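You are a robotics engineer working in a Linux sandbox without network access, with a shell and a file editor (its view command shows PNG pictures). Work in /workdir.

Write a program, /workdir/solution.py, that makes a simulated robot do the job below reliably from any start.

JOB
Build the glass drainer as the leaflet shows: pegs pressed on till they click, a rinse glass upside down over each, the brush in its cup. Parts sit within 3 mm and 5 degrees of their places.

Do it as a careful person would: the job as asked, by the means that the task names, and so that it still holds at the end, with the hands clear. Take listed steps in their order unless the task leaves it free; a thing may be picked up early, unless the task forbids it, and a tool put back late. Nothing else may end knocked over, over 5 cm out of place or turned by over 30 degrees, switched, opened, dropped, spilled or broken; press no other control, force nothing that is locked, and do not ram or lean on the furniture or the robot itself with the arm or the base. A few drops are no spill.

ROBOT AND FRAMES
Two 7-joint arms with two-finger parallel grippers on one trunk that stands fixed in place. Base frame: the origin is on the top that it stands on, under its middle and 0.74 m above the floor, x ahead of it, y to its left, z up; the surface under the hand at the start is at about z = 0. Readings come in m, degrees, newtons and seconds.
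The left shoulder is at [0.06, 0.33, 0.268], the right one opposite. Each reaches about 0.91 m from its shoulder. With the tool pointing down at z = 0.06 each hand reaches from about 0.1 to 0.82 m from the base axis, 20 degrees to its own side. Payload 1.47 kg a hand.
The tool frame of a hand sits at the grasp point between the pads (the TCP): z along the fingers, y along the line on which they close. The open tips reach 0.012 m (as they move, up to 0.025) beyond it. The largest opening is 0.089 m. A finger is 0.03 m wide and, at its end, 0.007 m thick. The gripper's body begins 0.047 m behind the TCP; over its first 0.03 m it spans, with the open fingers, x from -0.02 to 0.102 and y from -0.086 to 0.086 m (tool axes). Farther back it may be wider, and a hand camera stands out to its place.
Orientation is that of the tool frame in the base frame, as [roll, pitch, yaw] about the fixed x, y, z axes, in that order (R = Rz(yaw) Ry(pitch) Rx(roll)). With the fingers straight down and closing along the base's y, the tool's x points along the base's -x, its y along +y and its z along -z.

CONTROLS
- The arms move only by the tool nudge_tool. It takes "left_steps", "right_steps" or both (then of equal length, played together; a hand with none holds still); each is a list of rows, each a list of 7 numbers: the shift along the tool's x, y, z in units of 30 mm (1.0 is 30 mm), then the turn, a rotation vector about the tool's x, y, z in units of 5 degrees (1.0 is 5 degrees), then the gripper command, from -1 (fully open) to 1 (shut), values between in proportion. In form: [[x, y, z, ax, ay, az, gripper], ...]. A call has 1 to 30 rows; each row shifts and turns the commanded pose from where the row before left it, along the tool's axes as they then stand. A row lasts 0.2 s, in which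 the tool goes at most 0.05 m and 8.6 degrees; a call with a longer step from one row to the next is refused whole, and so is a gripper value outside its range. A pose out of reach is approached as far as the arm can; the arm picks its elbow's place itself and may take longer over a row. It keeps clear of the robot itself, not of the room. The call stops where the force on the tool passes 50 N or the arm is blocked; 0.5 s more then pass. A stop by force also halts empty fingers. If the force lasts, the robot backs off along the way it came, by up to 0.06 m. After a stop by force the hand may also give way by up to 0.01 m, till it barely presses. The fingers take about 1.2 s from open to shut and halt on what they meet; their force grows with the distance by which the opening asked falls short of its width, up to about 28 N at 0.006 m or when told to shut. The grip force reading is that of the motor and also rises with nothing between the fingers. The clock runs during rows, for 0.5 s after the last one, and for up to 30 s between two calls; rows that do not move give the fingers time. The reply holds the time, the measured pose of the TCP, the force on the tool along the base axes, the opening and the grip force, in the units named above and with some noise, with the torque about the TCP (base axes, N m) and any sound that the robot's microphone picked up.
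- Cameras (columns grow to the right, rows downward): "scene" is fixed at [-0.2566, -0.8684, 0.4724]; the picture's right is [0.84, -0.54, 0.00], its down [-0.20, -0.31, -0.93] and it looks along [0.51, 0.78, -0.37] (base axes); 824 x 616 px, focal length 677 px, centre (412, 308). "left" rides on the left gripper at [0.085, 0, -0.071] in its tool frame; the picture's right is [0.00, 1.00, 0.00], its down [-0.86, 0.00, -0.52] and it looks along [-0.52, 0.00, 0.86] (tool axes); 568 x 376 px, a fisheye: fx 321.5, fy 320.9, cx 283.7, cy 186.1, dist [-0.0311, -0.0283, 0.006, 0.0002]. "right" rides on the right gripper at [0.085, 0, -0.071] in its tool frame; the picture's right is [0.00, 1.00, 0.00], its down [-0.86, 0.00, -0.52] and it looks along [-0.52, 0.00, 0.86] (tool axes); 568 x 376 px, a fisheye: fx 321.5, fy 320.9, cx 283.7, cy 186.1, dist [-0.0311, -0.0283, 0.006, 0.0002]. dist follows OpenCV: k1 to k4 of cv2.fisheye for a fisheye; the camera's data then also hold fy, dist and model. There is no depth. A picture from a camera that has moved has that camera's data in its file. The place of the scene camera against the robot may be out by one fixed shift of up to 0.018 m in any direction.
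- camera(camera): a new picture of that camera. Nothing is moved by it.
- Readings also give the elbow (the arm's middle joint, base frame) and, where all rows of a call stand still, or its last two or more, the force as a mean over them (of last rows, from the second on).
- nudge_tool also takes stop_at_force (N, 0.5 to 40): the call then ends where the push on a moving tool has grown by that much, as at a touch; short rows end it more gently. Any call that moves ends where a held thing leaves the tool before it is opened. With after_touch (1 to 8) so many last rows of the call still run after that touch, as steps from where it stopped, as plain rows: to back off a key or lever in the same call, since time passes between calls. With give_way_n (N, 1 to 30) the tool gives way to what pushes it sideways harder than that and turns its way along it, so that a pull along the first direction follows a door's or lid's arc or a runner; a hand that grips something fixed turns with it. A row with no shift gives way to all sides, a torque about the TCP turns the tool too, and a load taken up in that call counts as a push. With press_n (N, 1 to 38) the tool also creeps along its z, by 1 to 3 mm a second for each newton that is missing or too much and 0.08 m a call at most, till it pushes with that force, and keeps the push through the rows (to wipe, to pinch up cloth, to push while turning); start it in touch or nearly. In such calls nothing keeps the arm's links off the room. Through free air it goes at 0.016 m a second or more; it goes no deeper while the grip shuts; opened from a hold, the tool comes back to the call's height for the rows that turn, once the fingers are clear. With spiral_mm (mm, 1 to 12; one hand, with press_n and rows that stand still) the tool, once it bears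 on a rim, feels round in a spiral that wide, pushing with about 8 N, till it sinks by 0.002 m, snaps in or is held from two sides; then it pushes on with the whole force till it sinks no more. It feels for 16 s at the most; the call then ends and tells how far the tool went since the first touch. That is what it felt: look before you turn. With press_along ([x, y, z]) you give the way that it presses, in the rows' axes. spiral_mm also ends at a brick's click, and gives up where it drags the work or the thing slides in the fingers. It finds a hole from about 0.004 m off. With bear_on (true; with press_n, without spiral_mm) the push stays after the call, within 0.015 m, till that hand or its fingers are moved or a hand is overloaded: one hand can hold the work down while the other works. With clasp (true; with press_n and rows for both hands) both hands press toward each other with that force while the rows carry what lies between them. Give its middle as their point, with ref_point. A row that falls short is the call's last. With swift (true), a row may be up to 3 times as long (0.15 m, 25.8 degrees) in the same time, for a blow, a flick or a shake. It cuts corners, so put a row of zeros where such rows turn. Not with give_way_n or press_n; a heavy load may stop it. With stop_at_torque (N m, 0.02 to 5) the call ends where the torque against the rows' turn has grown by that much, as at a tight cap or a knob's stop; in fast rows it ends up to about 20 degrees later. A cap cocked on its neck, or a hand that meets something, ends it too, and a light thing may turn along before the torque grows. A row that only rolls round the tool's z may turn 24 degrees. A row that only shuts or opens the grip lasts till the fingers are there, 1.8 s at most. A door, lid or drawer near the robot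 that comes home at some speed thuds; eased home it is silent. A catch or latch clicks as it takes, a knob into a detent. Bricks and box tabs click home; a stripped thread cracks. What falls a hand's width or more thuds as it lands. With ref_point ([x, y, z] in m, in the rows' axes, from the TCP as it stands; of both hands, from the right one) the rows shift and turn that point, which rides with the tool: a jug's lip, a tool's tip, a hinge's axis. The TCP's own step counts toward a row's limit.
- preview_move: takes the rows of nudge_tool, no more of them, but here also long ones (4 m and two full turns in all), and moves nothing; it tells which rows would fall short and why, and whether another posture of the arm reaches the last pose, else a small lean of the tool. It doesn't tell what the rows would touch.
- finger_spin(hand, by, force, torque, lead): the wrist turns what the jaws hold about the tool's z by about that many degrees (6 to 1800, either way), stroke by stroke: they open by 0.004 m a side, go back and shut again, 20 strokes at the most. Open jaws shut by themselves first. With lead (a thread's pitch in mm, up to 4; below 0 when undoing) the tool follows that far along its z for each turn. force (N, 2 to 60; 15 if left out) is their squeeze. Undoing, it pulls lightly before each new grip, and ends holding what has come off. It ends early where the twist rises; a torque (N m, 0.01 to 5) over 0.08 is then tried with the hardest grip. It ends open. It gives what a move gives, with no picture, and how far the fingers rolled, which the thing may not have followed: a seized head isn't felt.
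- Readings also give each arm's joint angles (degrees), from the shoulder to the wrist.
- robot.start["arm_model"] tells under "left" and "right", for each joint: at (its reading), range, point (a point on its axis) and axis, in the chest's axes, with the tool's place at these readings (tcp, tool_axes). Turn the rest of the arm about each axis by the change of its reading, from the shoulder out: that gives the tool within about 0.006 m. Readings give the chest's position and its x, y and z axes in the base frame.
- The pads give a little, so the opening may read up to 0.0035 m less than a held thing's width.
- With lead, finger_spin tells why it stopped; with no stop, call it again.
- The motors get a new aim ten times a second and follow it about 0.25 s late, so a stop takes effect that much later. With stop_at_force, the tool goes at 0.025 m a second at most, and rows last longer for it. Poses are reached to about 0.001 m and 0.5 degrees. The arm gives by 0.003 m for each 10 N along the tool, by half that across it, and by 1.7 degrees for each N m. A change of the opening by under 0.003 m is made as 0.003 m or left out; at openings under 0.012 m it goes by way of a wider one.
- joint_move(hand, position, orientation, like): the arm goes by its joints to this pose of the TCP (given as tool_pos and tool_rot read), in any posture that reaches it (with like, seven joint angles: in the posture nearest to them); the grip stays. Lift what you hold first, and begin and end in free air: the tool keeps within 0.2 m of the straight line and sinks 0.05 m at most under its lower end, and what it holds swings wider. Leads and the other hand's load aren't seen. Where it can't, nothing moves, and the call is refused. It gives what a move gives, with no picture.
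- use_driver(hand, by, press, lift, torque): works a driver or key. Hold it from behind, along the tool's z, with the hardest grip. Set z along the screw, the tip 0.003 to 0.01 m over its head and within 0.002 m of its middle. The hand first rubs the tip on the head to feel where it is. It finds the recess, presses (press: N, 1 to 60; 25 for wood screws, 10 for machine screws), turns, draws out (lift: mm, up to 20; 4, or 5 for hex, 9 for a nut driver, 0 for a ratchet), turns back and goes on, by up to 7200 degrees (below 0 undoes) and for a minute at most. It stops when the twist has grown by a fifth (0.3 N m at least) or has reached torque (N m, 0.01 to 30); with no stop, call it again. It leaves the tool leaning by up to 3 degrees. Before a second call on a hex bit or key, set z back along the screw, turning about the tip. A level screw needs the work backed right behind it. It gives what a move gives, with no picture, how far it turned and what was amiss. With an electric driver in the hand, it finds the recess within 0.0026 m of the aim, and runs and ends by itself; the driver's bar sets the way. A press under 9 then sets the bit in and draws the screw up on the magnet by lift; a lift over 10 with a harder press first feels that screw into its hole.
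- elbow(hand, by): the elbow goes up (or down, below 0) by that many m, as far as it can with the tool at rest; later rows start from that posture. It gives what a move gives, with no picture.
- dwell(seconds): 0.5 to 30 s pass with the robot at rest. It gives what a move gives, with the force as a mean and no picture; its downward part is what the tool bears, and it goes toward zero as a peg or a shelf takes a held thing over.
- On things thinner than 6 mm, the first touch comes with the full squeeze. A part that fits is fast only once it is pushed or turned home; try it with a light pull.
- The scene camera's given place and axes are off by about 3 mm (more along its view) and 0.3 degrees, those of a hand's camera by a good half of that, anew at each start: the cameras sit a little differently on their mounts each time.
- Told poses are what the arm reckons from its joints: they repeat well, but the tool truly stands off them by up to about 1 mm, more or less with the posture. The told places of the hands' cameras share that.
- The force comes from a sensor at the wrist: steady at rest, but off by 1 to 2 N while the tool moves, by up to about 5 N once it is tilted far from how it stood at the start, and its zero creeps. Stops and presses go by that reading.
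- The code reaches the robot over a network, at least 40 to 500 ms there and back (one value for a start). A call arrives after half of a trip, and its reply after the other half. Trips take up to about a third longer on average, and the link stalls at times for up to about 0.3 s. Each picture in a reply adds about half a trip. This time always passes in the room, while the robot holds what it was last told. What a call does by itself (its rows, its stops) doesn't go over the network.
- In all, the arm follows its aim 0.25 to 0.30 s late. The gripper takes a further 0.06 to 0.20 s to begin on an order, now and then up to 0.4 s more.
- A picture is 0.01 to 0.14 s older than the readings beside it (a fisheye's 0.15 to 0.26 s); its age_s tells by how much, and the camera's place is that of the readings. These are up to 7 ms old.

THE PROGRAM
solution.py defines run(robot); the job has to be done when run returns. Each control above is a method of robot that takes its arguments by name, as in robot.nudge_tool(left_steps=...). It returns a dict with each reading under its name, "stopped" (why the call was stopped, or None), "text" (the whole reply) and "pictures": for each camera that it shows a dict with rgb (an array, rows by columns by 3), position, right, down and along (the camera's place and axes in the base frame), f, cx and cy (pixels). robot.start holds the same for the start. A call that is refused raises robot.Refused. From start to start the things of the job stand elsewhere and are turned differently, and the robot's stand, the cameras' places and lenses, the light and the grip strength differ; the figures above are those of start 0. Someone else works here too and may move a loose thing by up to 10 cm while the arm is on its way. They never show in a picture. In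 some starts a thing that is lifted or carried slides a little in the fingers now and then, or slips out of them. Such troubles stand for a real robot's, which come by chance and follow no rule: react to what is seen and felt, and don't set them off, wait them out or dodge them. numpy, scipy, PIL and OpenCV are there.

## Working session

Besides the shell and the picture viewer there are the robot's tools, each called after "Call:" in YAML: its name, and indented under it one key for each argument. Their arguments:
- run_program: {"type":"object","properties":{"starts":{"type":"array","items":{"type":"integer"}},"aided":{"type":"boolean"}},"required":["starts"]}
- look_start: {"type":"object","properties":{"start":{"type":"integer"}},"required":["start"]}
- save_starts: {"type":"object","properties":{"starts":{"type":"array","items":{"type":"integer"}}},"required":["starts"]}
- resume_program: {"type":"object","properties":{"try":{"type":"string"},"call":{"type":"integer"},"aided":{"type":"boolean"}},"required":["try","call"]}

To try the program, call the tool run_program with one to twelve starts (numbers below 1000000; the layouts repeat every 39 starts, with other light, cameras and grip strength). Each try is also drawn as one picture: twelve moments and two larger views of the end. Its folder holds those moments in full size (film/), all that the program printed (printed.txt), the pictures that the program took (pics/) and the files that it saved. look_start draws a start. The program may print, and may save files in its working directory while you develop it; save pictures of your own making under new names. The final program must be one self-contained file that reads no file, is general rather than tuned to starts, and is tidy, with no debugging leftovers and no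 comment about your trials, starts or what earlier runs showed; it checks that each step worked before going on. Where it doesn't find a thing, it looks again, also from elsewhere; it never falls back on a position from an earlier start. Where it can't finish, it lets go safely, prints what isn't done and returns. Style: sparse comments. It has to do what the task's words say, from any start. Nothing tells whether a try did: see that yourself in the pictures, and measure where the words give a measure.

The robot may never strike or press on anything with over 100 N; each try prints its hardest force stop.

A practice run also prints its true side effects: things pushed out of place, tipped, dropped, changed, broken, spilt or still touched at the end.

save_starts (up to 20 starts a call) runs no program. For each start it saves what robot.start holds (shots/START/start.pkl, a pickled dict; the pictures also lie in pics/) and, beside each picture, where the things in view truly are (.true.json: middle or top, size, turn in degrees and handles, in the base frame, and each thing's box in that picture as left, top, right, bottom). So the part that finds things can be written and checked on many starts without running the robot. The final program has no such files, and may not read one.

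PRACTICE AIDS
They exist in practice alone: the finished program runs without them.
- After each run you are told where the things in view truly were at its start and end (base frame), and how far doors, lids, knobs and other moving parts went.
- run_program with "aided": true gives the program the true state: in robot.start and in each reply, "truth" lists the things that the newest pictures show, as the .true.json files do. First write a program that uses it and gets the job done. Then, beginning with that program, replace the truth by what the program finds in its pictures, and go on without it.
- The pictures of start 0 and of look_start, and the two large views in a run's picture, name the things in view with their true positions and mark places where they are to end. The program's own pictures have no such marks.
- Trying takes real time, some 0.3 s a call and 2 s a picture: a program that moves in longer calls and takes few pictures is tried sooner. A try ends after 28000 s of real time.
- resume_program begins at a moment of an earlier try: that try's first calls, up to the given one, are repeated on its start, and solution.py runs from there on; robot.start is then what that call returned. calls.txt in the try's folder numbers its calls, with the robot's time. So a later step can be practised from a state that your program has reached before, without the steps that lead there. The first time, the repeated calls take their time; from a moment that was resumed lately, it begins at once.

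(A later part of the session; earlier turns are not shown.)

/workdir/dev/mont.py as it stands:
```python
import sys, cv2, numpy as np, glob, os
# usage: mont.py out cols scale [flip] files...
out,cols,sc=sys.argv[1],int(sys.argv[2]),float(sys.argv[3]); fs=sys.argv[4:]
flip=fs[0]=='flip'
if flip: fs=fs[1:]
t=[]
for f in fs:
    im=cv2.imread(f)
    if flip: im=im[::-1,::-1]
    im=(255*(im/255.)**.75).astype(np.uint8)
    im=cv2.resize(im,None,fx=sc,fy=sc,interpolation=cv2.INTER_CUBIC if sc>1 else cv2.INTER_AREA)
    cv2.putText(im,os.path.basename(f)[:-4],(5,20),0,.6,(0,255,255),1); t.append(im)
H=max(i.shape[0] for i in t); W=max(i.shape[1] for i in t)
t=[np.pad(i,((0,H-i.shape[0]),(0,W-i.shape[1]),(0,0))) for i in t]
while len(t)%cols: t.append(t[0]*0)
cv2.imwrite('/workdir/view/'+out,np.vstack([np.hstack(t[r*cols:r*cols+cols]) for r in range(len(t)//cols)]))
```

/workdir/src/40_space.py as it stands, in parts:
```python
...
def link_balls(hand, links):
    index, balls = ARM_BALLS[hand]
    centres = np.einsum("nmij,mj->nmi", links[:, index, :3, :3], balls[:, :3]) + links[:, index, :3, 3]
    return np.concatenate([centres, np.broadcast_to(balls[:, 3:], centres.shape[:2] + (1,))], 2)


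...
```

```bash
cd /workdir; cat src/50_plan.py src/55_ways.py dev/offline.py dev/geo.py dev/layouts.py dev/mini.py
```

```text
# ---------------------------------------------------------------- planning

HAND_ROOM, ARM_ROOM, TRAVEL_ROOM = 0.005, 0.016, 0.022
JOINT_PACE = np.array([1.0, 1.0, 0.8, 0.8, 0.5, 0.5, 0.25])


def strain(q):
    """Cost of postures: low for an elbow that is up, with all joints well inside their ranges."""
    edge = np.minimum(q - Q_MIN, Q_MAX - q)
    cost = (np.maximum(0, 1 - edge / rad(25)) ** 2).sum(-1) * 1.5
    cost += 0.5 * q[..., 2] ** 2 + 0.15 * q[..., 4] ** 2 + 0.6 * np.maximum(0, -q[..., 1] - 0.5) ** 2
    return cost + 1.5 * np.maximum(0, 1 - abs(q[..., 5]) / rad(30)) ** 2 + 0.4 * (q[..., 5] < 0)


def effort(a, b):
    return norm((a - b) * JOINT_PACE, axis=-1)


class Reach:
    """A tool pose, the hover pose from which a straight move gets there, and the postures at both."""

    def __init__(self, index, T, hover, q, q_hover, cost):
        self.index, self.T, self.hover, self.q, self.q_hover, self.cost = index, T, hover, q, q_hover, cost


def reaches(space, T, back, costs=0.0, near=None, count=1, step=4.0, each=1):
    """The best few ways to reach any of the tool poses T, each coming from T shifted by back."""
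    back, costs = np.broadcast_to(back, (len(T), 3)), np.broadcast_to(costs, len(T))
    stages = (0.25, 0.5, 0.75, 1.0) if back.any() else ()
    index = np.nonzero(norm(T[:, :3, 3] - 0.247 * T[:, :3, 2] - SHOULDER[space.hand], axis=1) < 0.735)[0]
    if not len(index):
        return []
    room = np.min([space.hand_room(pose(back[index] * s) @ T[index]) for s in (0, *stages)], 0)
    index, room = index[room > HAND_ROOM], room[room > HAND_ROOM]
    n, q = postures(space.hand, T[index], step)
    cost = costs[index[n]] + strain(q) + 2.5 * np.maximum(0, 1 - room[n] / 0.03) ** 2
    if near is not None:
        cost += 0.25 * effort(q, near)
    order = np.argsort(cost)
    order = order[cost[order] < cost.min(initial=0) + 9]
    found, used = [], np.zeros(len(T), int)
    while len(order) and len(found) < count:
        batch, order = order[:120], order[120:]
        room = space.arm_room(link_poses(space.hand, q[batch]))
        batch, room = batch[room > ARM_ROOM], room[room > ARM_ROOM]
        at, good, which = q[batch], np.ones(len(batch), bool), index[n[batch]]
        if not len(batch):
            continue
        for s in stages:
            after, reached = follow(space.hand, at, pose(back[which] * s) @ T[which])
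            room = np.minimum(room, space.arm_room(link_poses(space.hand, after)))
            good &= reached & within_limits(after, 6) & (abs(after - at).max(1) < rad(16))
            at = after
        good &= (room > ARM_ROOM) & (space.room(at) > 0.012)
        total = cost[batch] + 1.5 * np.maximum(0, 1 - room / 0.05) ** 2
        for i in np.argsort(total):
            k = which[i]
            if good[i] and used[k] < each:
                used[k] += 1
                found.append(Reach(k, T[k], pose(back[k]) @ T[k], q[batch[i]], at[i], total[i]))
        order = order[used[index[n[order]]] < each]
    return sorted(found, key=lambda r: r.cost)[:count]


def line(a, b):
    return np.linspace(a, b, 2 + int(effort(a, b) / 0.035))


def route(space, start, goal, rng):
    """Postures to pass on the way from start to goal, or None."""
    ends = space.room(np.array([start, goal]))

    def free(a, b):
        q = line(a, b)
        need = np.minimum(ends[0] - 0.002 + 0.08 * effort(q, start), ends[1] - 0.002 + 0.08 * effort(q, goal))
        need = np.minimum(need, TRAVEL_ROOM)
        return all((space.room(q[s]) > need[s]).all() for s in (np.s_[len(q) // 8::6], np.s_[:]))

    def raised(q):
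        T = tool_pose(space.hand, q)
        for lift in (0.12, 0.06):
            up, reached = follow(space.hand, q[None], pose(lift * Z)[None] @ T)
            if reached[0] and within_limits(up[0], 6) and free(q, up[0]):
                return up[0]
        return q

    def shortened(path):
        out, i = [], 0
        while i < len(path) - 1:
            i = next((j for j in range(len(path) - 1, i + 1, -1) if free(path[i], path[j])), i + 1)
            out.append(path[i])
        return out

    if free(start, goal):
        return [goal]
    a, b = raised(start), raised(goal)
    if free(a, b):
        return shortened([start, a, b, goal])
    low, high = Q_MIN + rad(10), Q_MAX - rad(10)
    spread = np.linspace(0.1, 0.6, 400)[:, None] / np.sqrt(JOINT_PACE)
    vias = np.clip(a + (b - a) * rng.uniform(0.2, 0.8, (400, 1)) + rng.normal(size=(400, 7)) * spread, low, high)
    vias = vias[space.room(vias) > TRAVEL_ROOM + 0.01]
    length = effort(vias, a) + effort(vias, b) + 2 * tool_pose(space.hand, vias)[:, 2, 3]
    for via in vias[np.argsort(length)[:60]]:
        if free(a, via) and free(via, b):
            return shortened([start, a, via, b, goal])
    trees = [([a], [None]), ([b], [None])]
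    for i in range(900):
        aim = np.clip((a + b) / 2 + rng.normal(size=7) * (0.5 + i / 600) / np.sqrt(JOINT_PACE), low, high)
        for side, longest in ((i % 2, 0.5), (1 - i % 2, 9.0)):
            nodes, parents = trees[side]
            k = int(np.argmin(effort(np.array(nodes), aim)))
            aim = nodes[k] + (aim - nodes[k]) * min(1, longest / (effort(aim, nodes[k]) + 1e-9))
            if not free(nodes[k], aim):
                break
            nodes.append(aim)
            parents.append(k)
        else:
            halves = []
            for nodes, parents in trees:
                k, half = len(nodes) - 1, []
                while k is not None:
                    half.append(nodes[k])
                    k = parents[k]
                halves.append(half)
            return shortened([start] + halves[0][::-1] + halves[1][1:] + [goal])
    return None


def legs(hand, a, b):
    """A joint-space line cut into pieces on which the tool keeps near its straight line."""
    p = tool_pose(hand, np.linspace(a, b, 21))[:, :3, 3]
    bow = norm(p - np.linspace(p[0], p[-1], 21), axis=1).max()
    if bow < 0.14 and p[:, 2].min() > min(p[0, 2], p[-1, 2]) - 0.03 and abs(a - b).max() < rad(200):
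        return [b]
    return legs(hand, a, (a + b) / 2) + legs(hand, (a + b) / 2, b)


# ---------------------------------------------------------------- ways to get a part to its seat

HOVER = 0.075
UPRIGHT = {"pan": 0, "peg": 0, "glass": 180, "brush": 0}


def symmetries(kind, rest):
    if kind == "pan":
        return turn(2, np.array([0, 180]))
    return turn(2, np.arange(0, 360, 15) if rest in (0, 180) else np.zeros(1))


def load_balls(kind, G):
    """Balls of a part in the tool's frame, where G is the tool's pose in the part's."""
    return move_balls(inv(G)[None], BALLS[kind])[0]


def release_opening(width):
    return min(width + 0.014, FULL_OPENING)


class Way:
    """Who takes a part and how, and what follows: a seat, a hand-over and a seat, or a stop on the bench."""

    def __init__(self, thing, hand, grip, pick, cost, seat=None, second=None, stop=None):
        self.thing, self.hand, self.grip, self.pick, self.cost = thing, hand, grip, pick, cost
        self.seat, self.second, self.stop = seat, second, stop


class Planner:
    def __init__(self, world):
        self.world = world
        self.rng = np.random.default_rng(0)
        self.refused = []

    def allowed(self, hand, found):
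        def bad(reach):
            return any(h == hand and effort(q, reach.q_hover) < 0.25 for h, q in self.refused)
        return [reach for reach in found if not bad(reach)]

    def best(self, space, T, back, costs=0.0, near=None, count=1):
        spare = 2 * len(self.refused)
        return self.allowed(space.hand, reaches(space, T, back, costs, near, count + spare, each=1 + spare))[:count]

    def picks(self, thing, hand, grip, skip=(), near=None, count=1):
        T = thing.T @ symmetries(thing.kind, thing.rest) @ grip.T
        back = HOVER * unit(Z - T[:, :3, 2] * (thing.kind != "pan"))
        space = Space(self.world, hand, grip.opening, skip=(thing, *skip))
        return self.best(space, T, back, near=near, count=count)

    def placings(self, thing, hand, G, width, seat, skip=(), near=None, count=1):
        T = self.world.base.T @ SEATS[thing.kind][seat] @ symmetries(thing.kind, 0) @ G
        under = [t for t in self.world.things if thing.kind == "glass" and t.kind == "peg" and t.seat == seat]
        if thing.kind == "pan":
            under = [self.world.base]
        space = Space(self.world, hand, release_opening(width), skip=(thing, *under, *skip))
        return self.best(space, T, (0.085 if thing.kind == "glass" else 0.06) * Z, near=near, count=count)

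    def meetings(self, thing, giver, G, width, grip, skip=(), count=1):
        """Pairs of reaches at which the other hand can take a part from the giver with this grip."""
        taker, n = other(giver), 500
        place = self.rng.uniform((0.2, -0.2, 0.14), (0.48, 0.2, 0.3), (n, 3))
        yaw = heading(SHOULDER[giver] - SHOULDER[taker]) + self.rng.uniform(-60, 60, n)
        roll = self.rng.uniform(0, 360, n)
        taking = pose(place) @ turn(2, yaw) @ turn(1, self.rng.uniform(45, 135, n)) @ turn(2, roll)
        opening = release_opening(width)
        rolls = [turn(2, heading(G[:3, 1]) - heading(grip.T[:3, 1]) + a) @ grip.T for a in (90, -90)]
        rolls = [S for S in rolls if min(
            ball_gaps(move_balls(G[None], hand_balls(a)), move_balls(S[None], hand_balls(b))).min()
            for a, b in ((width, grip.opening), (width, grip.width), (opening, grip.width))) > 0.004]
        if not rolls:
            return []
        giving = taking @ inv(np.array(rolls)[np.arange(n) % len(rolls)]) @ G
        cost = 4 * place[:, 2] + 1.0 * (1 - abs(giving[:, 2, 1])) * (1 - giving[:, 2, 2] ** 2)
        for hand, T in ((giver, giving), (taker, taking)):
            index, q = postures(hand, T, 8.0, 15)
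            least = np.full(n, np.inf)
            np.minimum.at(least, index, strain(q))
            cost += least
        skip, found = (thing, *skip), []
        for i in np.argsort(cost)[:60]:
            if not np.isfinite(cost[i]) or len(found) >= count:
                break
            space = Space(self.world, giver, opening, skip=skip)
            for give in self.best(space, giving[i:i + 1], -0.06 * giving[i, :3, 2]):
                arm = link_balls(giver, link_poses(giver, np.array([give.q, give.q_hover]))).reshape(-1, 4)
                space = Space(self.world, taker, grip.opening, skip=skip, neighbour=arm)
                loaded = Space(self.world, giver, width, load_balls(thing.kind, G), skip)
                for take in self.best(space, taking[i:i + 1], -0.07 * taking[i, :3, 2]):
                    if min(space.room(take.q[None])[0], loaded.room(give.q[None])[0]) > TRAVEL_ROOM:
                        found.append((give, take))
        return found

    def stops(self, thing, hand, G, width, rest, skip=(), near=None, count=4):
        """Ways to set a held part down on a free spot in this rest: (reach, pose of the part)."""
        kind, skip = thing.kind, (thing, *skip)
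        spots, room = self.world.spots(skip)
        span = np.array([norm(spots - SHOULDER[h][:2], axis=1) for h in (hand, other(hand))])
        weight = {"glass": 1.0, "pan": 0.5}.get(kind, 0.15)
        cost = 40 * np.maximum(0, 0.12 - room) + 10 * np.maximum(0, abs(span[0] - 0.45) - 0.13)
        cost += 10 * weight * np.maximum(0, abs(span[1] - 0.45) - 0.13)
        cost[room < (0.13 if kind == "pan" else 0.07)] = np.inf
        space = Space(self.world, hand, release_opening(width), skip=skip)
        found = []
        for _ in range(10):
            k = int(np.argmin(cost))
            if not np.isfinite(cost[k]) or len(found) >= count:
                break
            final = resting(kind, rest, spots[k])
            if rest in (0, 180):
                final = final @ turn(2, -heading(G[:3, 1]) + 90)
            poses, costs = [], []
            slant = (0, 10, 18) if kind == "peg" and rest == 0 and lean(G @ DOWN) > 40 else (0,)
            for s, yaw in itertools.product(slant, range(0, 360, 15)):
                pivot = pose([*spots[k], 0])
                T = pivot @ turn(2, yaw) @ inv(pivot) @ final
                T = T @ spin(rad(s) * unit(np.cross(-G[:3, 2], Z))) if s else T
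                poses.append(pose(-lowest(kind, T) * Z) @ T)
                costs.append(s / 12)
            for reach in self.best(space, np.array(poses) @ G, 0.06 * Z, np.array(costs), near):
                reach.cost += cost[k]
                P = poses[reach.index]
                found.append((reach, resting(kind, rest, spots[k], heading(P[:3, 1]) - 90)))
            cost[norm(spots - spots[k], axis=1) < 0.09] = np.inf
        return sorted(found, key=lambda f: f[0].cost)

    def takings(self, thing, skip):
        found = []
        for hand in HANDS:
            mine = []
            for grip in sorted(GRIPS[thing.kind, thing.rest], key=lambda g: g.cost):
                if len(mine) >= 4 and thing.rest in (0, 180):
                    break
                mine += [Way(thing, hand, grip, r, r.cost + grip.cost) for r in self.picks(thing, hand, grip, skip)]
            found += mine
        return sorted(found, key=lambda way: way.cost)

    def finish(self, thing, takings, seat, skip):
        """The best way to the seat that needs no stop."""
        kind, found = thing.kind, []
        if thing.rest == UPRIGHT[kind]:
            for way in takings:
                if not found or way.cost + way.grip.cost < min(w.cost for w in found):
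                    for put in self.placings(thing, way.hand, way.grip.T, way.grip.width, seat, skip):
                        cost = way.cost + put.cost + way.grip.cost
                        found.append(Way(thing, way.hand, way.grip, way.pick, cost, seat))
        elif kind in ("glass", "brush"):
            for hand in HANDS:
                mine = [way for way in takings if way.hand == hand]
                puts = [(put.cost + 2 * grip.cost, grip) for grip in GRIPS[kind, UPRIGHT[kind]] if mine
                        for put in self.placings(thing, other(hand), grip.T, grip.width, seat, skip)]
                pairs = [(way.cost + cost, way, grip) for way in mine for cost, grip in puts]
                for cost, way, grip in sorted(pairs, key=lambda p: p[0])[:3]:
                    if self.meetings(thing, hand, way.grip.T, way.grip.width, grip, skip):
                        found.append(Way(thing, hand, way.grip, way.pick, cost, seat, grip))
                        break
        return min(found, key=lambda way: way.cost, default=None)

    def way(self, thing, seat, stops, skip=()):
        """The best way to the seat with this many stops on the bench, or None."""
        takings = self.takings(thing, skip)
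        if not stops:
            return self.finish(thing, takings, seat, skip)
        stand = thing.kind == "peg" and thing.rest != 0 and stops == 1
        found = []
        for way in takings[:8 if stand else 3]:
            if found and way.cost > min(w.cost for w in found) - 1:
                break
            rest = 0 if stand else thing.rest
            for put, T in self.stops(thing, way.hand, way.grip.T, way.grip.width, rest, skip, count=2 if stand else 4):
                after = self.way(Thing(thing.kind, T), seat, stops - 1, (thing, *skip))
                if after:
                    cost = way.cost + put.cost + after.cost
                    found.append(Way(thing, way.hand, way.grip, way.pick, cost, stop=(put, rest)))
                    break
        return min(found, key=lambda way: way.cost, default=None)

import sys,time,pickle,glob; sys.path.insert(0,'/workdir/dev')
from layouts import things
src=''.join(open(f).read() for f in sorted(glob.glob('/workdir/src/[1-5]*.py')))
exec(src)
KIND={'drip pan':'pan','rinse glass':'glass','glass brush':'brush','drying peg':'peg','drainer base':'base','glass drainer leaflet':'leaflet'}
def from_truth(t):
    k=KIND[t['name']]; tilt=min(RESTS[k],key=lambda r:abs(r-t['tilt']))
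    return Thing(k,resting(k,tilt,t['centre'][:2],t['yaw'])) if k!='leaflet' else Thing(k,pose([*t['centre'][:2],0])@turn(2,t['yaw']))
class TrueWorld:
    def __init__(s,th):
        s.things=[from_truth(t) for t in th if t['name'] in KIND]; s.base=[t for t in s.things if t.kind=='base'][0]; s.Bi=inv(s.base.T)
    def beyond(s,P):
        L=apply(s.Bi,P); d=np.minimum(.45-L[...,1],.85-abs(L[...,0]))
        return np.minimum(d,np.hypot(np.maximum(np.hypot(L[...,0]-.58,L[...,1]-.36)-.06,0),np.maximum(L[...,2]-.25,0)))
    def inside(s,P):
        L=apply(s.Bi,P); return np.minimum(.7-abs(L[...,0]),L[...,1]+.4)-.03
    def spots(s,skip):
        g=np.mgrid[-.6:.6:.02,-.32:.35:.02].reshape(2,-1).T; P=apply(s.base.T,np.c_[g,0*g[:,0]+.01])
        return P[:,:2],np.minimum(Solids(FIXTURES+[t for t in s.things if t not in skip]).distance(P),s.beyond(P))
def layout(s):
    th=things(s)
    if s==17: th+=[dict(name='drainer base',centre=[.396,.241,0],yaw=-135,tilt=0),dict(name='glass drainer leaflet',centre=[.65,.07,0],yaw=-135,tilt=0)]
    return th
if __name__=='__main__':
  for s in map(int,sys.argv[1:]):
    w=TrueWorld(layout(s)); pl=Planner(w); out=[]; t0=time.time()
    for kind in SEATS:
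        for seat in range(len(SEATS[kind])):
            for it in range(4):
                cand=[t for t in w.things if t.kind==kind and t.seat is None]; best=None
                for stops in range(3):
                    ws=[x for x in (pl.way(t,seat,stops) for t in cand) if x]
                    if ws: best=min(ws,key=lambda x:x.cost); break
                if not best: out.append(kind+':FAIL'); break
                out.append('%s:%s%d%s(%.1f)'%(kind[:2],best.hand[0],lean(best.pick.T@DOWN),'H%d'%lean(best.second.T) if best.second else '>%d'%lean(best.stop[0].T@DOWN) if best.stop else '',best.cost))
                if best.stop:
                    P=best.stop[0].T@inv(best.grip.T); best.thing.T=resting(kind,best.stop[1],apply(P,MIDDLE[kind]*Z),heading(P[:3,1])-90)
                else: best.thing.T=w.base.T@SEATS[kind][seat]; best.thing.seat=seat; break
    print(s,'%.0fs'%(time.time()-t0),' '.join(out),flush=True)
import numpy as np, cv2, json, pickle, glob
class Cam:
    def __init__(s,d):
        s.p=np.array(d['position'],float); R=np.array([d['right'],d['down'],d['along']],float).T
        U,_,V=np.linalg.svd(R); s.R=U@V
        s.f=np.array([d['f'],d.get('fy',d['f'])]); s.c=np.array([d['cx'],d['cy']]); s.k=d.get('dist') if d.get('model')=='fisheye' else None
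        s.rgb=d.get('rgb')
    def proj(s,P):
        q=(np.asarray(P,float)-s.p)@s.R
        if s.k is None: return q[...,:2]/np.maximum(q[...,2:],1e-6)*s.f+s.c
        r=np.hypot(q[...,0],q[...,1])+1e-12; t=np.arctan2(r,q[...,2]); t2=t*t;k=s.k
        td=t*(1+t2*(k[0]+t2*(k[1]+t2*(k[2]+t2*k[3]))))
        return q[...,:2]*(td/r)[...,None]*s.f+s.c
    def ray(s,uv):
        m=(np.asarray(uv,float)-s.c)/s.f
        if s.k is None: d=np.concatenate([m,np.ones_like(m[...,:1])],-1)
        else:
            td=np.linalg.norm(m,axis=-1)+1e-12; t=td.copy();k=s.k
            for _ in range(12): t2=t*t; t=td/(1+t2*(k[0]+t2*(k[1]+t2*(k[2]+t2*k[3]))))
            d=np.concatenate([m*(np.sin(t)/td)[...,None],np.cos(t)[...,None]],-1)
        return (d/np.linalg.norm(d,axis=-1,keepdims=True))@s.R.T
    def hit(s,uv,z=0):
        d=s.ray(uv); return s.p+d*((z-s.p[2])/d[...,2])[...,None]
def load(f):
    d=json.load(open(f[:-4]+'.json')); d['rgb']=cv2.imread(f)[...,::-1].copy(); return Cam(d)
def plane(cam,o,ex,ey,xr,yr,res,grid=None):
    xs=np.arange(xr[0],xr[1],res); ys=np.arange(yr[1],yr[0],-res)
    P=np.array(o)+xs[None,:,None]*np.array(ex)+ys[:,None,None]*np.array(ey)
    uv=cam.proj(P).astype(np.float32)
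    im=cv2.remap(cam.rgb[...,::-1].copy(),uv[...,0],uv[...,1],cv2.INTER_CUBIC)
    im=(255*(im/255.)**.75).astype(np.uint8)
    if grid:
        ov=im.copy()
        for g in np.arange(np.ceil(xr[0]/grid)*grid,xr[1],grid):
            u=int(round((g-xr[0])/res)); cv2.line(ov,(u,0),(u,im.shape[0]),(255,255,0),1); cv2.putText(im,'%d'%round(g*1000),(u+1,12),0,.35,(0,255,255))
        for g in np.arange(np.ceil(yr[0]/grid)*grid,yr[1],grid):
            v=int(round((yr[1]-g)/res)); cv2.line(ov,(0,v),(im.shape[1],v),(255,255,0),1); cv2.putText(im,'%d'%round(g*1000),(1,v-1),0,.35,(0,255,255))
        im=cv2.addWeighted(im,.75,ov,.25,0)
    return im
def tile(t,cols,name):
    H=max(i.shape[0] for i in t); W=max(i.shape[1] for i in t)
    t=[np.pad(i,((0,H-i.shape[0]),(0,W-i.shape[1]),(0,0))) for i in t]
    while len(t)%cols: t.append(t[0]*0)
    cv2.imwrite('/workdir/view/'+name,np.vstack([np.hstack(t[r*cols:r*cols+cols]) for r in range(len(t)//cols)]))
import pickle, json, numpy as np, cv2
def things(s):
    out=[]
    for c in ['scene','left','right']:
        for t in json.load(open(f'/workdir/shots/{s}/pics/000_{c}.true.json'))['things']:
            if not any(t['name']==o['name'] and np.allclose(t['centre'],o['centre'],atol=2e-3) for o in out): out.append(t)
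    return out
if __name__=='__main__':
  tiles=[]
  names={}
  for s in range(39):
    st=pickle.load(open(f'shots/{s}/start.pkl','rb'))
    im=np.full((330,480,3),255,np.uint8)
    P=lambda x,y:(int(240-y*280),int(290-x*280))
    for y in(.33,-.33): cv2.circle(im,P(.06,y),int(.063*280),(0,0,0),1)
    cv2.circle(im,P(0,0),3,(0,0,0),-1)
    th=things(s)
    for t in th:
        names.setdefault(t['name'],set()).add((tuple(t['size']),t['tilt'],t['centre'][2]))
        x,y,_=t['centre']; a=np.radians(t['yaw']); R=np.array([[np.cos(a),-np.sin(a)],[np.sin(a),np.cos(a)]])
        sx,sy,_=t['size']
        col={'drip pan':(128,128,0),'rinse glass':(0,200,0),'glass brush':(0,100,255),'drying peg':(200,0,200),'drainer base':(0,180,220)}.get(t['name'],(100,100,100))
        if t['name'] in('rinse glass','glass brush'): cv2.circle(im,P(x,y),int(sx*140),col,2)
        else:
            pts=np.array([P(*(np.array([x,y])+R@[i*sx/2,j*sy/2])) for i,j in[(1,1),(1,-1),(-1,-1),(-1,1)]])
            cv2.polylines(im,[pts],True,col,2)
            cv2.line(im,P(x,y),P(*(np.array([x,y])+R@[sx/2,0])),col,1)
    for h in('left','right'):
        p=st[h+'_tool_pos']; cv2.drawMarker(im,P(p[0],p[1]),(255,0,0))
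    c=st['pictures']['scene']; p=c['position'];a=c['along']
    cv2.arrowedLine(im,P(p[0],p[1]),P(p[0]+.4*a[0],p[1]+.4*a[1]),(0,0,255))
    cv2.putText(im,f'{s} n={len(th)}',(5,20),0,.6,(0,0,0))
    cv2.rectangle(im,(0,0),(479,329),(0,0,0))
    tiles.append(im)
    print(s,len(th),st['left_tool_pos'],st['right_tool_pos'],st['chest position'],np.round(p,2))
  tiles+= [tiles[0]*0]*9
  for k in range(3):
    cv2.imwrite(f'view/lay{k}.png',np.vstack([np.hstack(tiles[k*16+r*4:k*16+r*4+4]) for r in range(4)]))
  for k,v in names.items(): print(k,v)
import numpy as np, time, pickle
from scipy.spatial.transform import Rotation as Rot
def rpy(r): return Rot.from_euler('xyz',r,degrees=True).as_matrix()
class M:
    def __init__(s,robot):
        s.r=robot; s.last=robot.start; s.g={'left':-1,'right':-1}; s.log=[]
    def pose(s,h): return np.array(s.last[h+'_tool_pos']),rpy(s.last[h+'_tool_rot'])
    def rows(s,p0,R0,p,R,g,step=.04,ang=7):
        rv=Rot.from_matrix(R0.T@R).as_rotvec()
        n=int(max(1,np.ceil(np.linalg.norm(p-p0)/step),np.ceil(np.degrees(np.linalg.norm(rv))/ang)))
        out=[]
        for i in range(n):
            Ri=R0@Rot.from_rotvec(rv*i/n).as_matrix()
            out.append([*(Ri.T@(p-p0)/n/.03),*(np.degrees(rv)/n/5),g])
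        return [[float(x) for x in r] for r in out]
    def go(s,h,p,R=None,g=None,step=.04,ang=7,**kw):
        p0,R0=s.pose(h); R=R0 if R is None else R
        if g is not None: s.g[h]=g
        rows=s.rows(p0,R0,np.array(p,float),R,s.g[h],step,ang)
        for i in range(0,len(rows),30):
            t=time.time()
            s.last=s.r.nudge_tool(**{h+'_steps':rows[i:i+30]},**kw)
            p1,R1=s.pose(h)
            print('go',h,len(rows),'t',s.last['time'],'err',np.round((p1-p)*1000,1),round(np.degrees(Rot.from_matrix(R1.T@R).magnitude()),2),s.last['stopped'],list(s.last['pictures']),s.last[h+'_joint angles'],s.last[h+'_wrist_force'],'wall %.1f'%(time.time()-t))
        return s.last
    def grip(s,h,g):
        s.g[h]=g
        s.last=s.r.nudge_tool(**{h+'_steps':[[0,0,0,0,0,0,g]]})
        print('grip',h,g,s.last[h+'_gripper_width'],s.last[h+'_grasp_force'],s.last['time'])
    def pic(s,c,tag=''):
        t=time.time(); r=s.r.camera(camera=c); s.log.append((tag,c,r)); print('pic',c,tag,'wall %.1f'%(time.time()-t)); return r
    def save(s): pickle.dump(s.log,open('log.pkl','wb'))
def down(yaw,tilt=0):
    # tool x points along the heading yaw; tilt leans the fingers toward -x
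    a=np.radians(yaw); x=np.array([np.cos(a),np.sin(a),0]); z=np.array([0,0,-1.]); R=np.c_[x,np.cross(z,x),z]
    return R@Rot.from_rotvec([0,np.radians(tilt),0]).as_matrix()
CAM=np.array([.085,0,-.071]); AL=np.array([-.52,0,.854])
def lookat(t,d,yaw,tilt):
    R=down(yaw,tilt); return np.array(t)-d*(R@AL)-R@CAM,R
```

```bash
cd /workdir; python3 - <<'E'
s=open('src/40_space.py').read()
s=s.replace('''    centres = np.einsum("nmij,mj->nmi", links[:, index, :3, :3], balls[:, :3]) + links[:, index, :3, 3]
''','''    frames = links[:, index]
    centres = np.einsum("nmij,mj->nmi", frames[..., :3, :3], balls[:, :3]) + frames[..., :3, 3]
''')
open('src/40_space.py','w').write(s)
E
export OMP_NUM_THREADS=1 OPENBLAS_NUM_THREADS=1; timeout 500 python3 dev/offline.py 0 2 4 & timeout 500 python3 dev/offline.py 1 3 5; wait
```

```text
1 37s pa:l0(0.5) pe:l24>67(2.7) pe:l0(1.1) pe:l24>67(2.7) pe:l0(1.1) pe:r14>69(4.9) pe:l0(1.2) gl:l0H0(0.0) gl:r14H0(0.8) gl:r14H0(0.8) br:r0(0.0)
3 35s pa:l0(0.7) pe:l35>67(2.2) pe:l0(1.2) pe:l24>67(2.7) pe:l0(1.1) pe:l15>15(2.9) pe:r35>67(2.6) pe:l0(1.4) gl:r0H0(0.0) gl:l0H0(0.0) gl:r0H0(0.2) br:r0(0.0)
0 74s pa:r0(0.7) pe:r24>67(2.5) pe:l0(1.1) pe:l0>0(3.4) pe:l14>69(3.1) pe:l0(1.1) pe:l15>15(3.8) pe:r14>69(3.1) pe:l0(1.1) gl:r0H0(0.0) gl:r0H0(0.2) gl:r29H0(1.9) br:r0(1.3)
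2 38s pa:l0(0.1) pe:l35>67(2.2) pe:l0(1.2) pe:l35>67(2.1) pe:l0(1.1) pe:l24>67(2.7) pe:l0(1.1) gl:r0H0(0.0) gl:r0H0(0.0) gl:r14H0(0.8) br:r0(0.0)
5 55s pa:l0(0.0) pe:l14>69(4.2) pe:l0(2.2) pe:l14>69(5.0) pe:l0(2.6) pe:r15>15(4.8) pe:l24>67(3.7) pe:l0(2.2) gl:l0H0(0.0) gl:r0H0(0.0) gl:l0H0(0.0) br:r0(0.0)
4 34s pa:l0(0.1) pe:l24>67(2.9) pe:l0(1.2) pe:r35>67(2.2) pe:l0(1.2) pe:l24>67(4.1) pe:l0(1.1) gl:r0H0(0.0) gl:l0H0(0.0) gl:r0H0(0.6) br:r0(0.0)
```

View /workdir/start0/pics/000_scene.png

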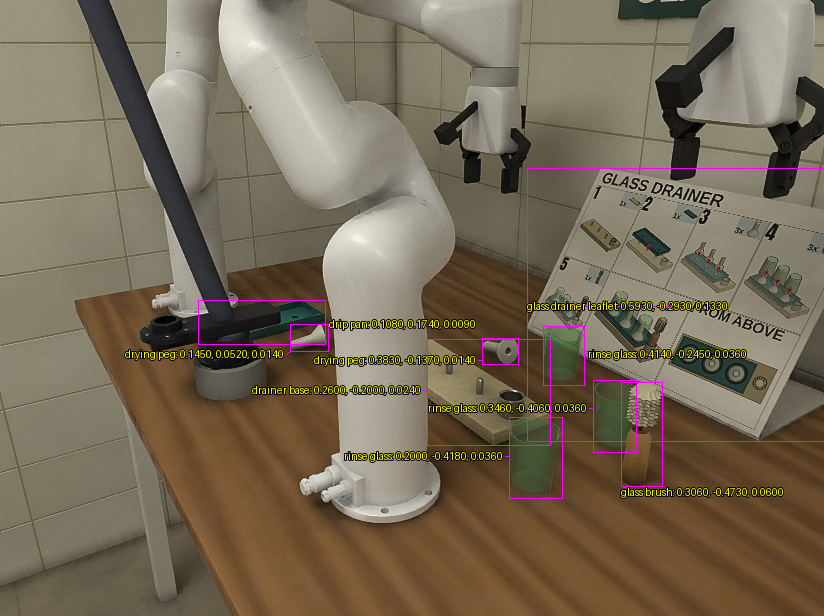

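```bash
cd /workdir; export OMP_NUM_THREADS=1 OPENBLAS_NUM_THREADS=1; (nohup python3 dev/offline.py $(seq 6 2 38) > /tmp/off_even.txt 2>&1 &) ; (nohup python3 dev/offline.py $(seq 7 2 37) > /tmp/off_odd.txt 2>&1 &); ls runs/005_start2 runs/005_start2/pics | head -80; cat runs/005_start2/calls.txt | head -30; ls view
```

```text
runs/005_start2:
calls.txt
film
film.png
log.pkl
pics
printed.txt
solution.py

runs/005_start2/pics:
000_left.json
000_left.png
000_right.json
000_right.png
000_scene.json
000_scene.png
004_left.json
004_left.png
006_left.json
006_left.png
008_left.json
008_left.png
011_left.json
011_left.png
013_left.json
013_left.png
017_left.json
017_left.png
019_left.json
019_left.png
021_left.json
021_left.png
028_right.json
028_right.png
031_right.json
031_right.png
034_right.json
034_right.png
039_right.json
039_right.png
041_right.json
041_right.png
042_left.json
042_left.png
045_right.json
045_right.png
047_right.json
047_right.png
048_left.json
048_left.png
050_right.json
050_right.png
051_left.json
051_left.png
053_right.json
053_right.png
054_left.json
054_left.png
057_right.json
057_right.png
058_left.json
058_left.png
059_scene.json
059_scene.png
1 2.9 s nudge_tool
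2 5.4 s nudge_tool
3 5.5 s camera
4 7.6 s nudge_tool
5 7.7 s camera
6 10.0 s nudge_tool
7 10.1 s camera
8 12.0 s nudge_tool
9 12.1 s camera
10 14.3 s nudge_tool
11 14.5 s camera
12 16.8 s nudge_tool
13 18.2 s nudge_tool
14 18.3 s camera
15 19.6 s nudge_tool
16 19.7 s camera
17 21.7 s nudge_tool
18 21.8 s camera
19 23.5 s nudge_tool
20 25.5 s nudge_tool
21 28.4 s nudge_tool
22 29.5 s nudge_tool
23 29.6 s camera
24 31.8 s nudge_tool
25 34.0 s nudge_tool
26 34.0 s camera
27 35.5 s nudge_tool
28 35.6 s camera
29 38.1 s nudge_tool
30 40.3 s nudge_tool
a.jpg
b.jpg
lay0.png
lay1.png
lay2.png
sc0.jpg
sc1.jpg
sc2.jpg
```

```bash
cd /workdir; python3 dev/mont.py a.jpg 3 1 runs/005_start2/pics/{004,006,008,011,013,017,019,021}_left.png runs/005_start2/pics/{028,031,034,039}_right.png; ls runs/005_start2/pics/*.png; cat runs/005_start2/solution.py | tail -60
```

```text
runs/005_start2/pics/000_left.png
runs/005_start2/pics/000_right.png
runs/005_start2/pics/000_scene.png
runs/005_start2/pics/004_left.png
runs/005_start2/pics/006_left.png
runs/005_start2/pics/008_left.png
runs/005_start2/pics/011_left.png
runs/005_start2/pics/013_left.png
runs/005_start2/pics/017_left.png
runs/005_start2/pics/019_left.png
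runs/005_start2/pics/021_left.png
runs/005_start2/pics/028_right.png
runs/005_start2/pics/031_right.png
runs/005_start2/pics/034_right.png
runs/005_start2/pics/039_right.png
runs/005_start2/pics/041_right.png
runs/005_start2/pics/042_left.png
runs/005_start2/pics/045_right.png
runs/005_start2/pics/047_right.png
runs/005_start2/pics/048_left.png
runs/005_start2/pics/050_right.png
runs/005_start2/pics/051_left.png
runs/005_start2/pics/053_right.png
runs/005_start2/pics/054_left.png
runs/005_start2/pics/057_right.png
runs/005_start2/pics/058_left.png
runs/005_start2/pics/059_scene.png
        for i in range(n):
            Ri=R0@Rot.from_rotvec(rv*i/n).as_matrix()
            out.append([*(Ri.T@(p-p0)/n/.03),*(np.degrees(rv)/n/5),g])
        return [[float(x) for x in r] for r in out]
    def go(s,h,p,R=None,g=None,step=.04,ang=7,**kw):
        p0,R0=s.pose(h); R=R0 if R is None else R
        if g is not None: s.g[h]=g
        rows=s.rows(p0,R0,np.array(p,float),R,s.g[h],step,ang)
        for i in range(0,len(rows),30):
            t=time.time()
            s.last=s.r.nudge_tool(**{h+'_steps':rows[i:i+30]},**kw)
            p1,R1=s.pose(h)
            print('go',h,len(rows),'t',s.last['time'],'err',np.round((p1-p)*1000,1),round(np.degrees(Rot.from_matrix(R1.T@R).magnitude()),2),s.last['stopped'],list(s.last['pictures']),s.last[h+'_joint angles'],s.last[h+'_wrist_force'],'wall %.1f'%(time.time()-t))
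        return s.last
    def grip(s,h,g):
        s.g[h]=g
        s.last=s.r.nudge_tool(**{h+'_steps':[[0,0,0,0,0,0,g]]})
        print('grip',h,g,s.last[h+'_gripper_width'],s.last[h+'_grasp_force'],s.last['time'])
    def pic(s,c,tag=''):
        t=time.time(); r=s.r.camera(camera=c); s.log.append((tag,c,r)); print('pic',c,tag,'wall %.1f'%(time.time()-t)); return r
    def save(s): pickle.dump(s.log,open('log.pkl','wb'))
def down(yaw,tilt=0):
    # tool x points along the heading yaw; tilt leans the fingers toward -x
    a=np.radians(yaw); x=np.array([np.cos(a),np.sin(a),0]); z=np.array([0,0,-1.]); R=np.c_[x,np.cross(z,x),z]
    return R@Rot.from_rotvec([0,np.radians(tilt),0]).as_matrix()
CAM=np.array([.085,0,-.071]); AL=np.array([-.52,0,.854])
def lookat(t,d,yaw,tilt):
    R=down(yaw,tilt); return np.array(t)-d*(R@AL)-R@CAM,R
def run(robot):
    m=M(robot)
    things=robot.start['truth']
    get=lambda n:[t for t in things if t['name']==n]
    m.go('right',[.35,-.2,.35])
    def views(tag,c,L,h='left'):
        for d,yaw,tilt in L:
            p,R=lookat(c,d,yaw,tilt); m.go(h,p,R); m.pic(h,tag)
    b=np.array(get('drainer base')[0]['centre'])
    views('pan',[.592,.537,.005],[(.2,147,31),(.18,147,-15)])
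    views('peg',[.357,.506,.014],[(.16,126,31),(.14,126,-10),(.16,180,-10)])
    m.go('left',[.4,.35,.2],down(135))
    views('base',b,[(.19,135,-25)])
    ex=np.array([-.7071,-.7071,0])
    views('cup',b+ex*.1,[(.17,135,-15),(.17,135,31)])
    m.go('left',[.4,.25,.25],down(135))
    m.go('left',[.35,.45,.25],down(135))
    # gripper portrait by the right camera
    p,R=lookat([.309,.052,.036],.2,180,31); m.go('right',p+[0,0,.1],R); 
    views('glass',[.309,.052,.04],[(.22,180,31)],'right')
    m.go('right',[.3,-.15,.3],down(180))
    views('brush',[.35,-.081,.07],[(.24,225,-20)],'right')
    views('glass',[.309,.052,.04],[(.24,250,-20)],'right')
    m.go('right',[.3,-.15,.3],down(240))
    m.go('left',[.42,.3,.3],down(180))
    p,R=lookat([.42,.3,.4],.33,270,-58.7); m.go('right',p,R); m.pic('right','grip_side')
    m.grip('left',1); m.pic('right','grip_side_shut'); m.pic('left','shut')
    m.go('left',[.42,.3,.3],down(90)); m.pic('right','grip_back_shut')
    for g in(.6,0,-.4,-1):
        m.grip('left',g); m.pic('right','grip_back'); m.pic('left','g%g'%g)
    m.pic('scene')
    m.save()
```

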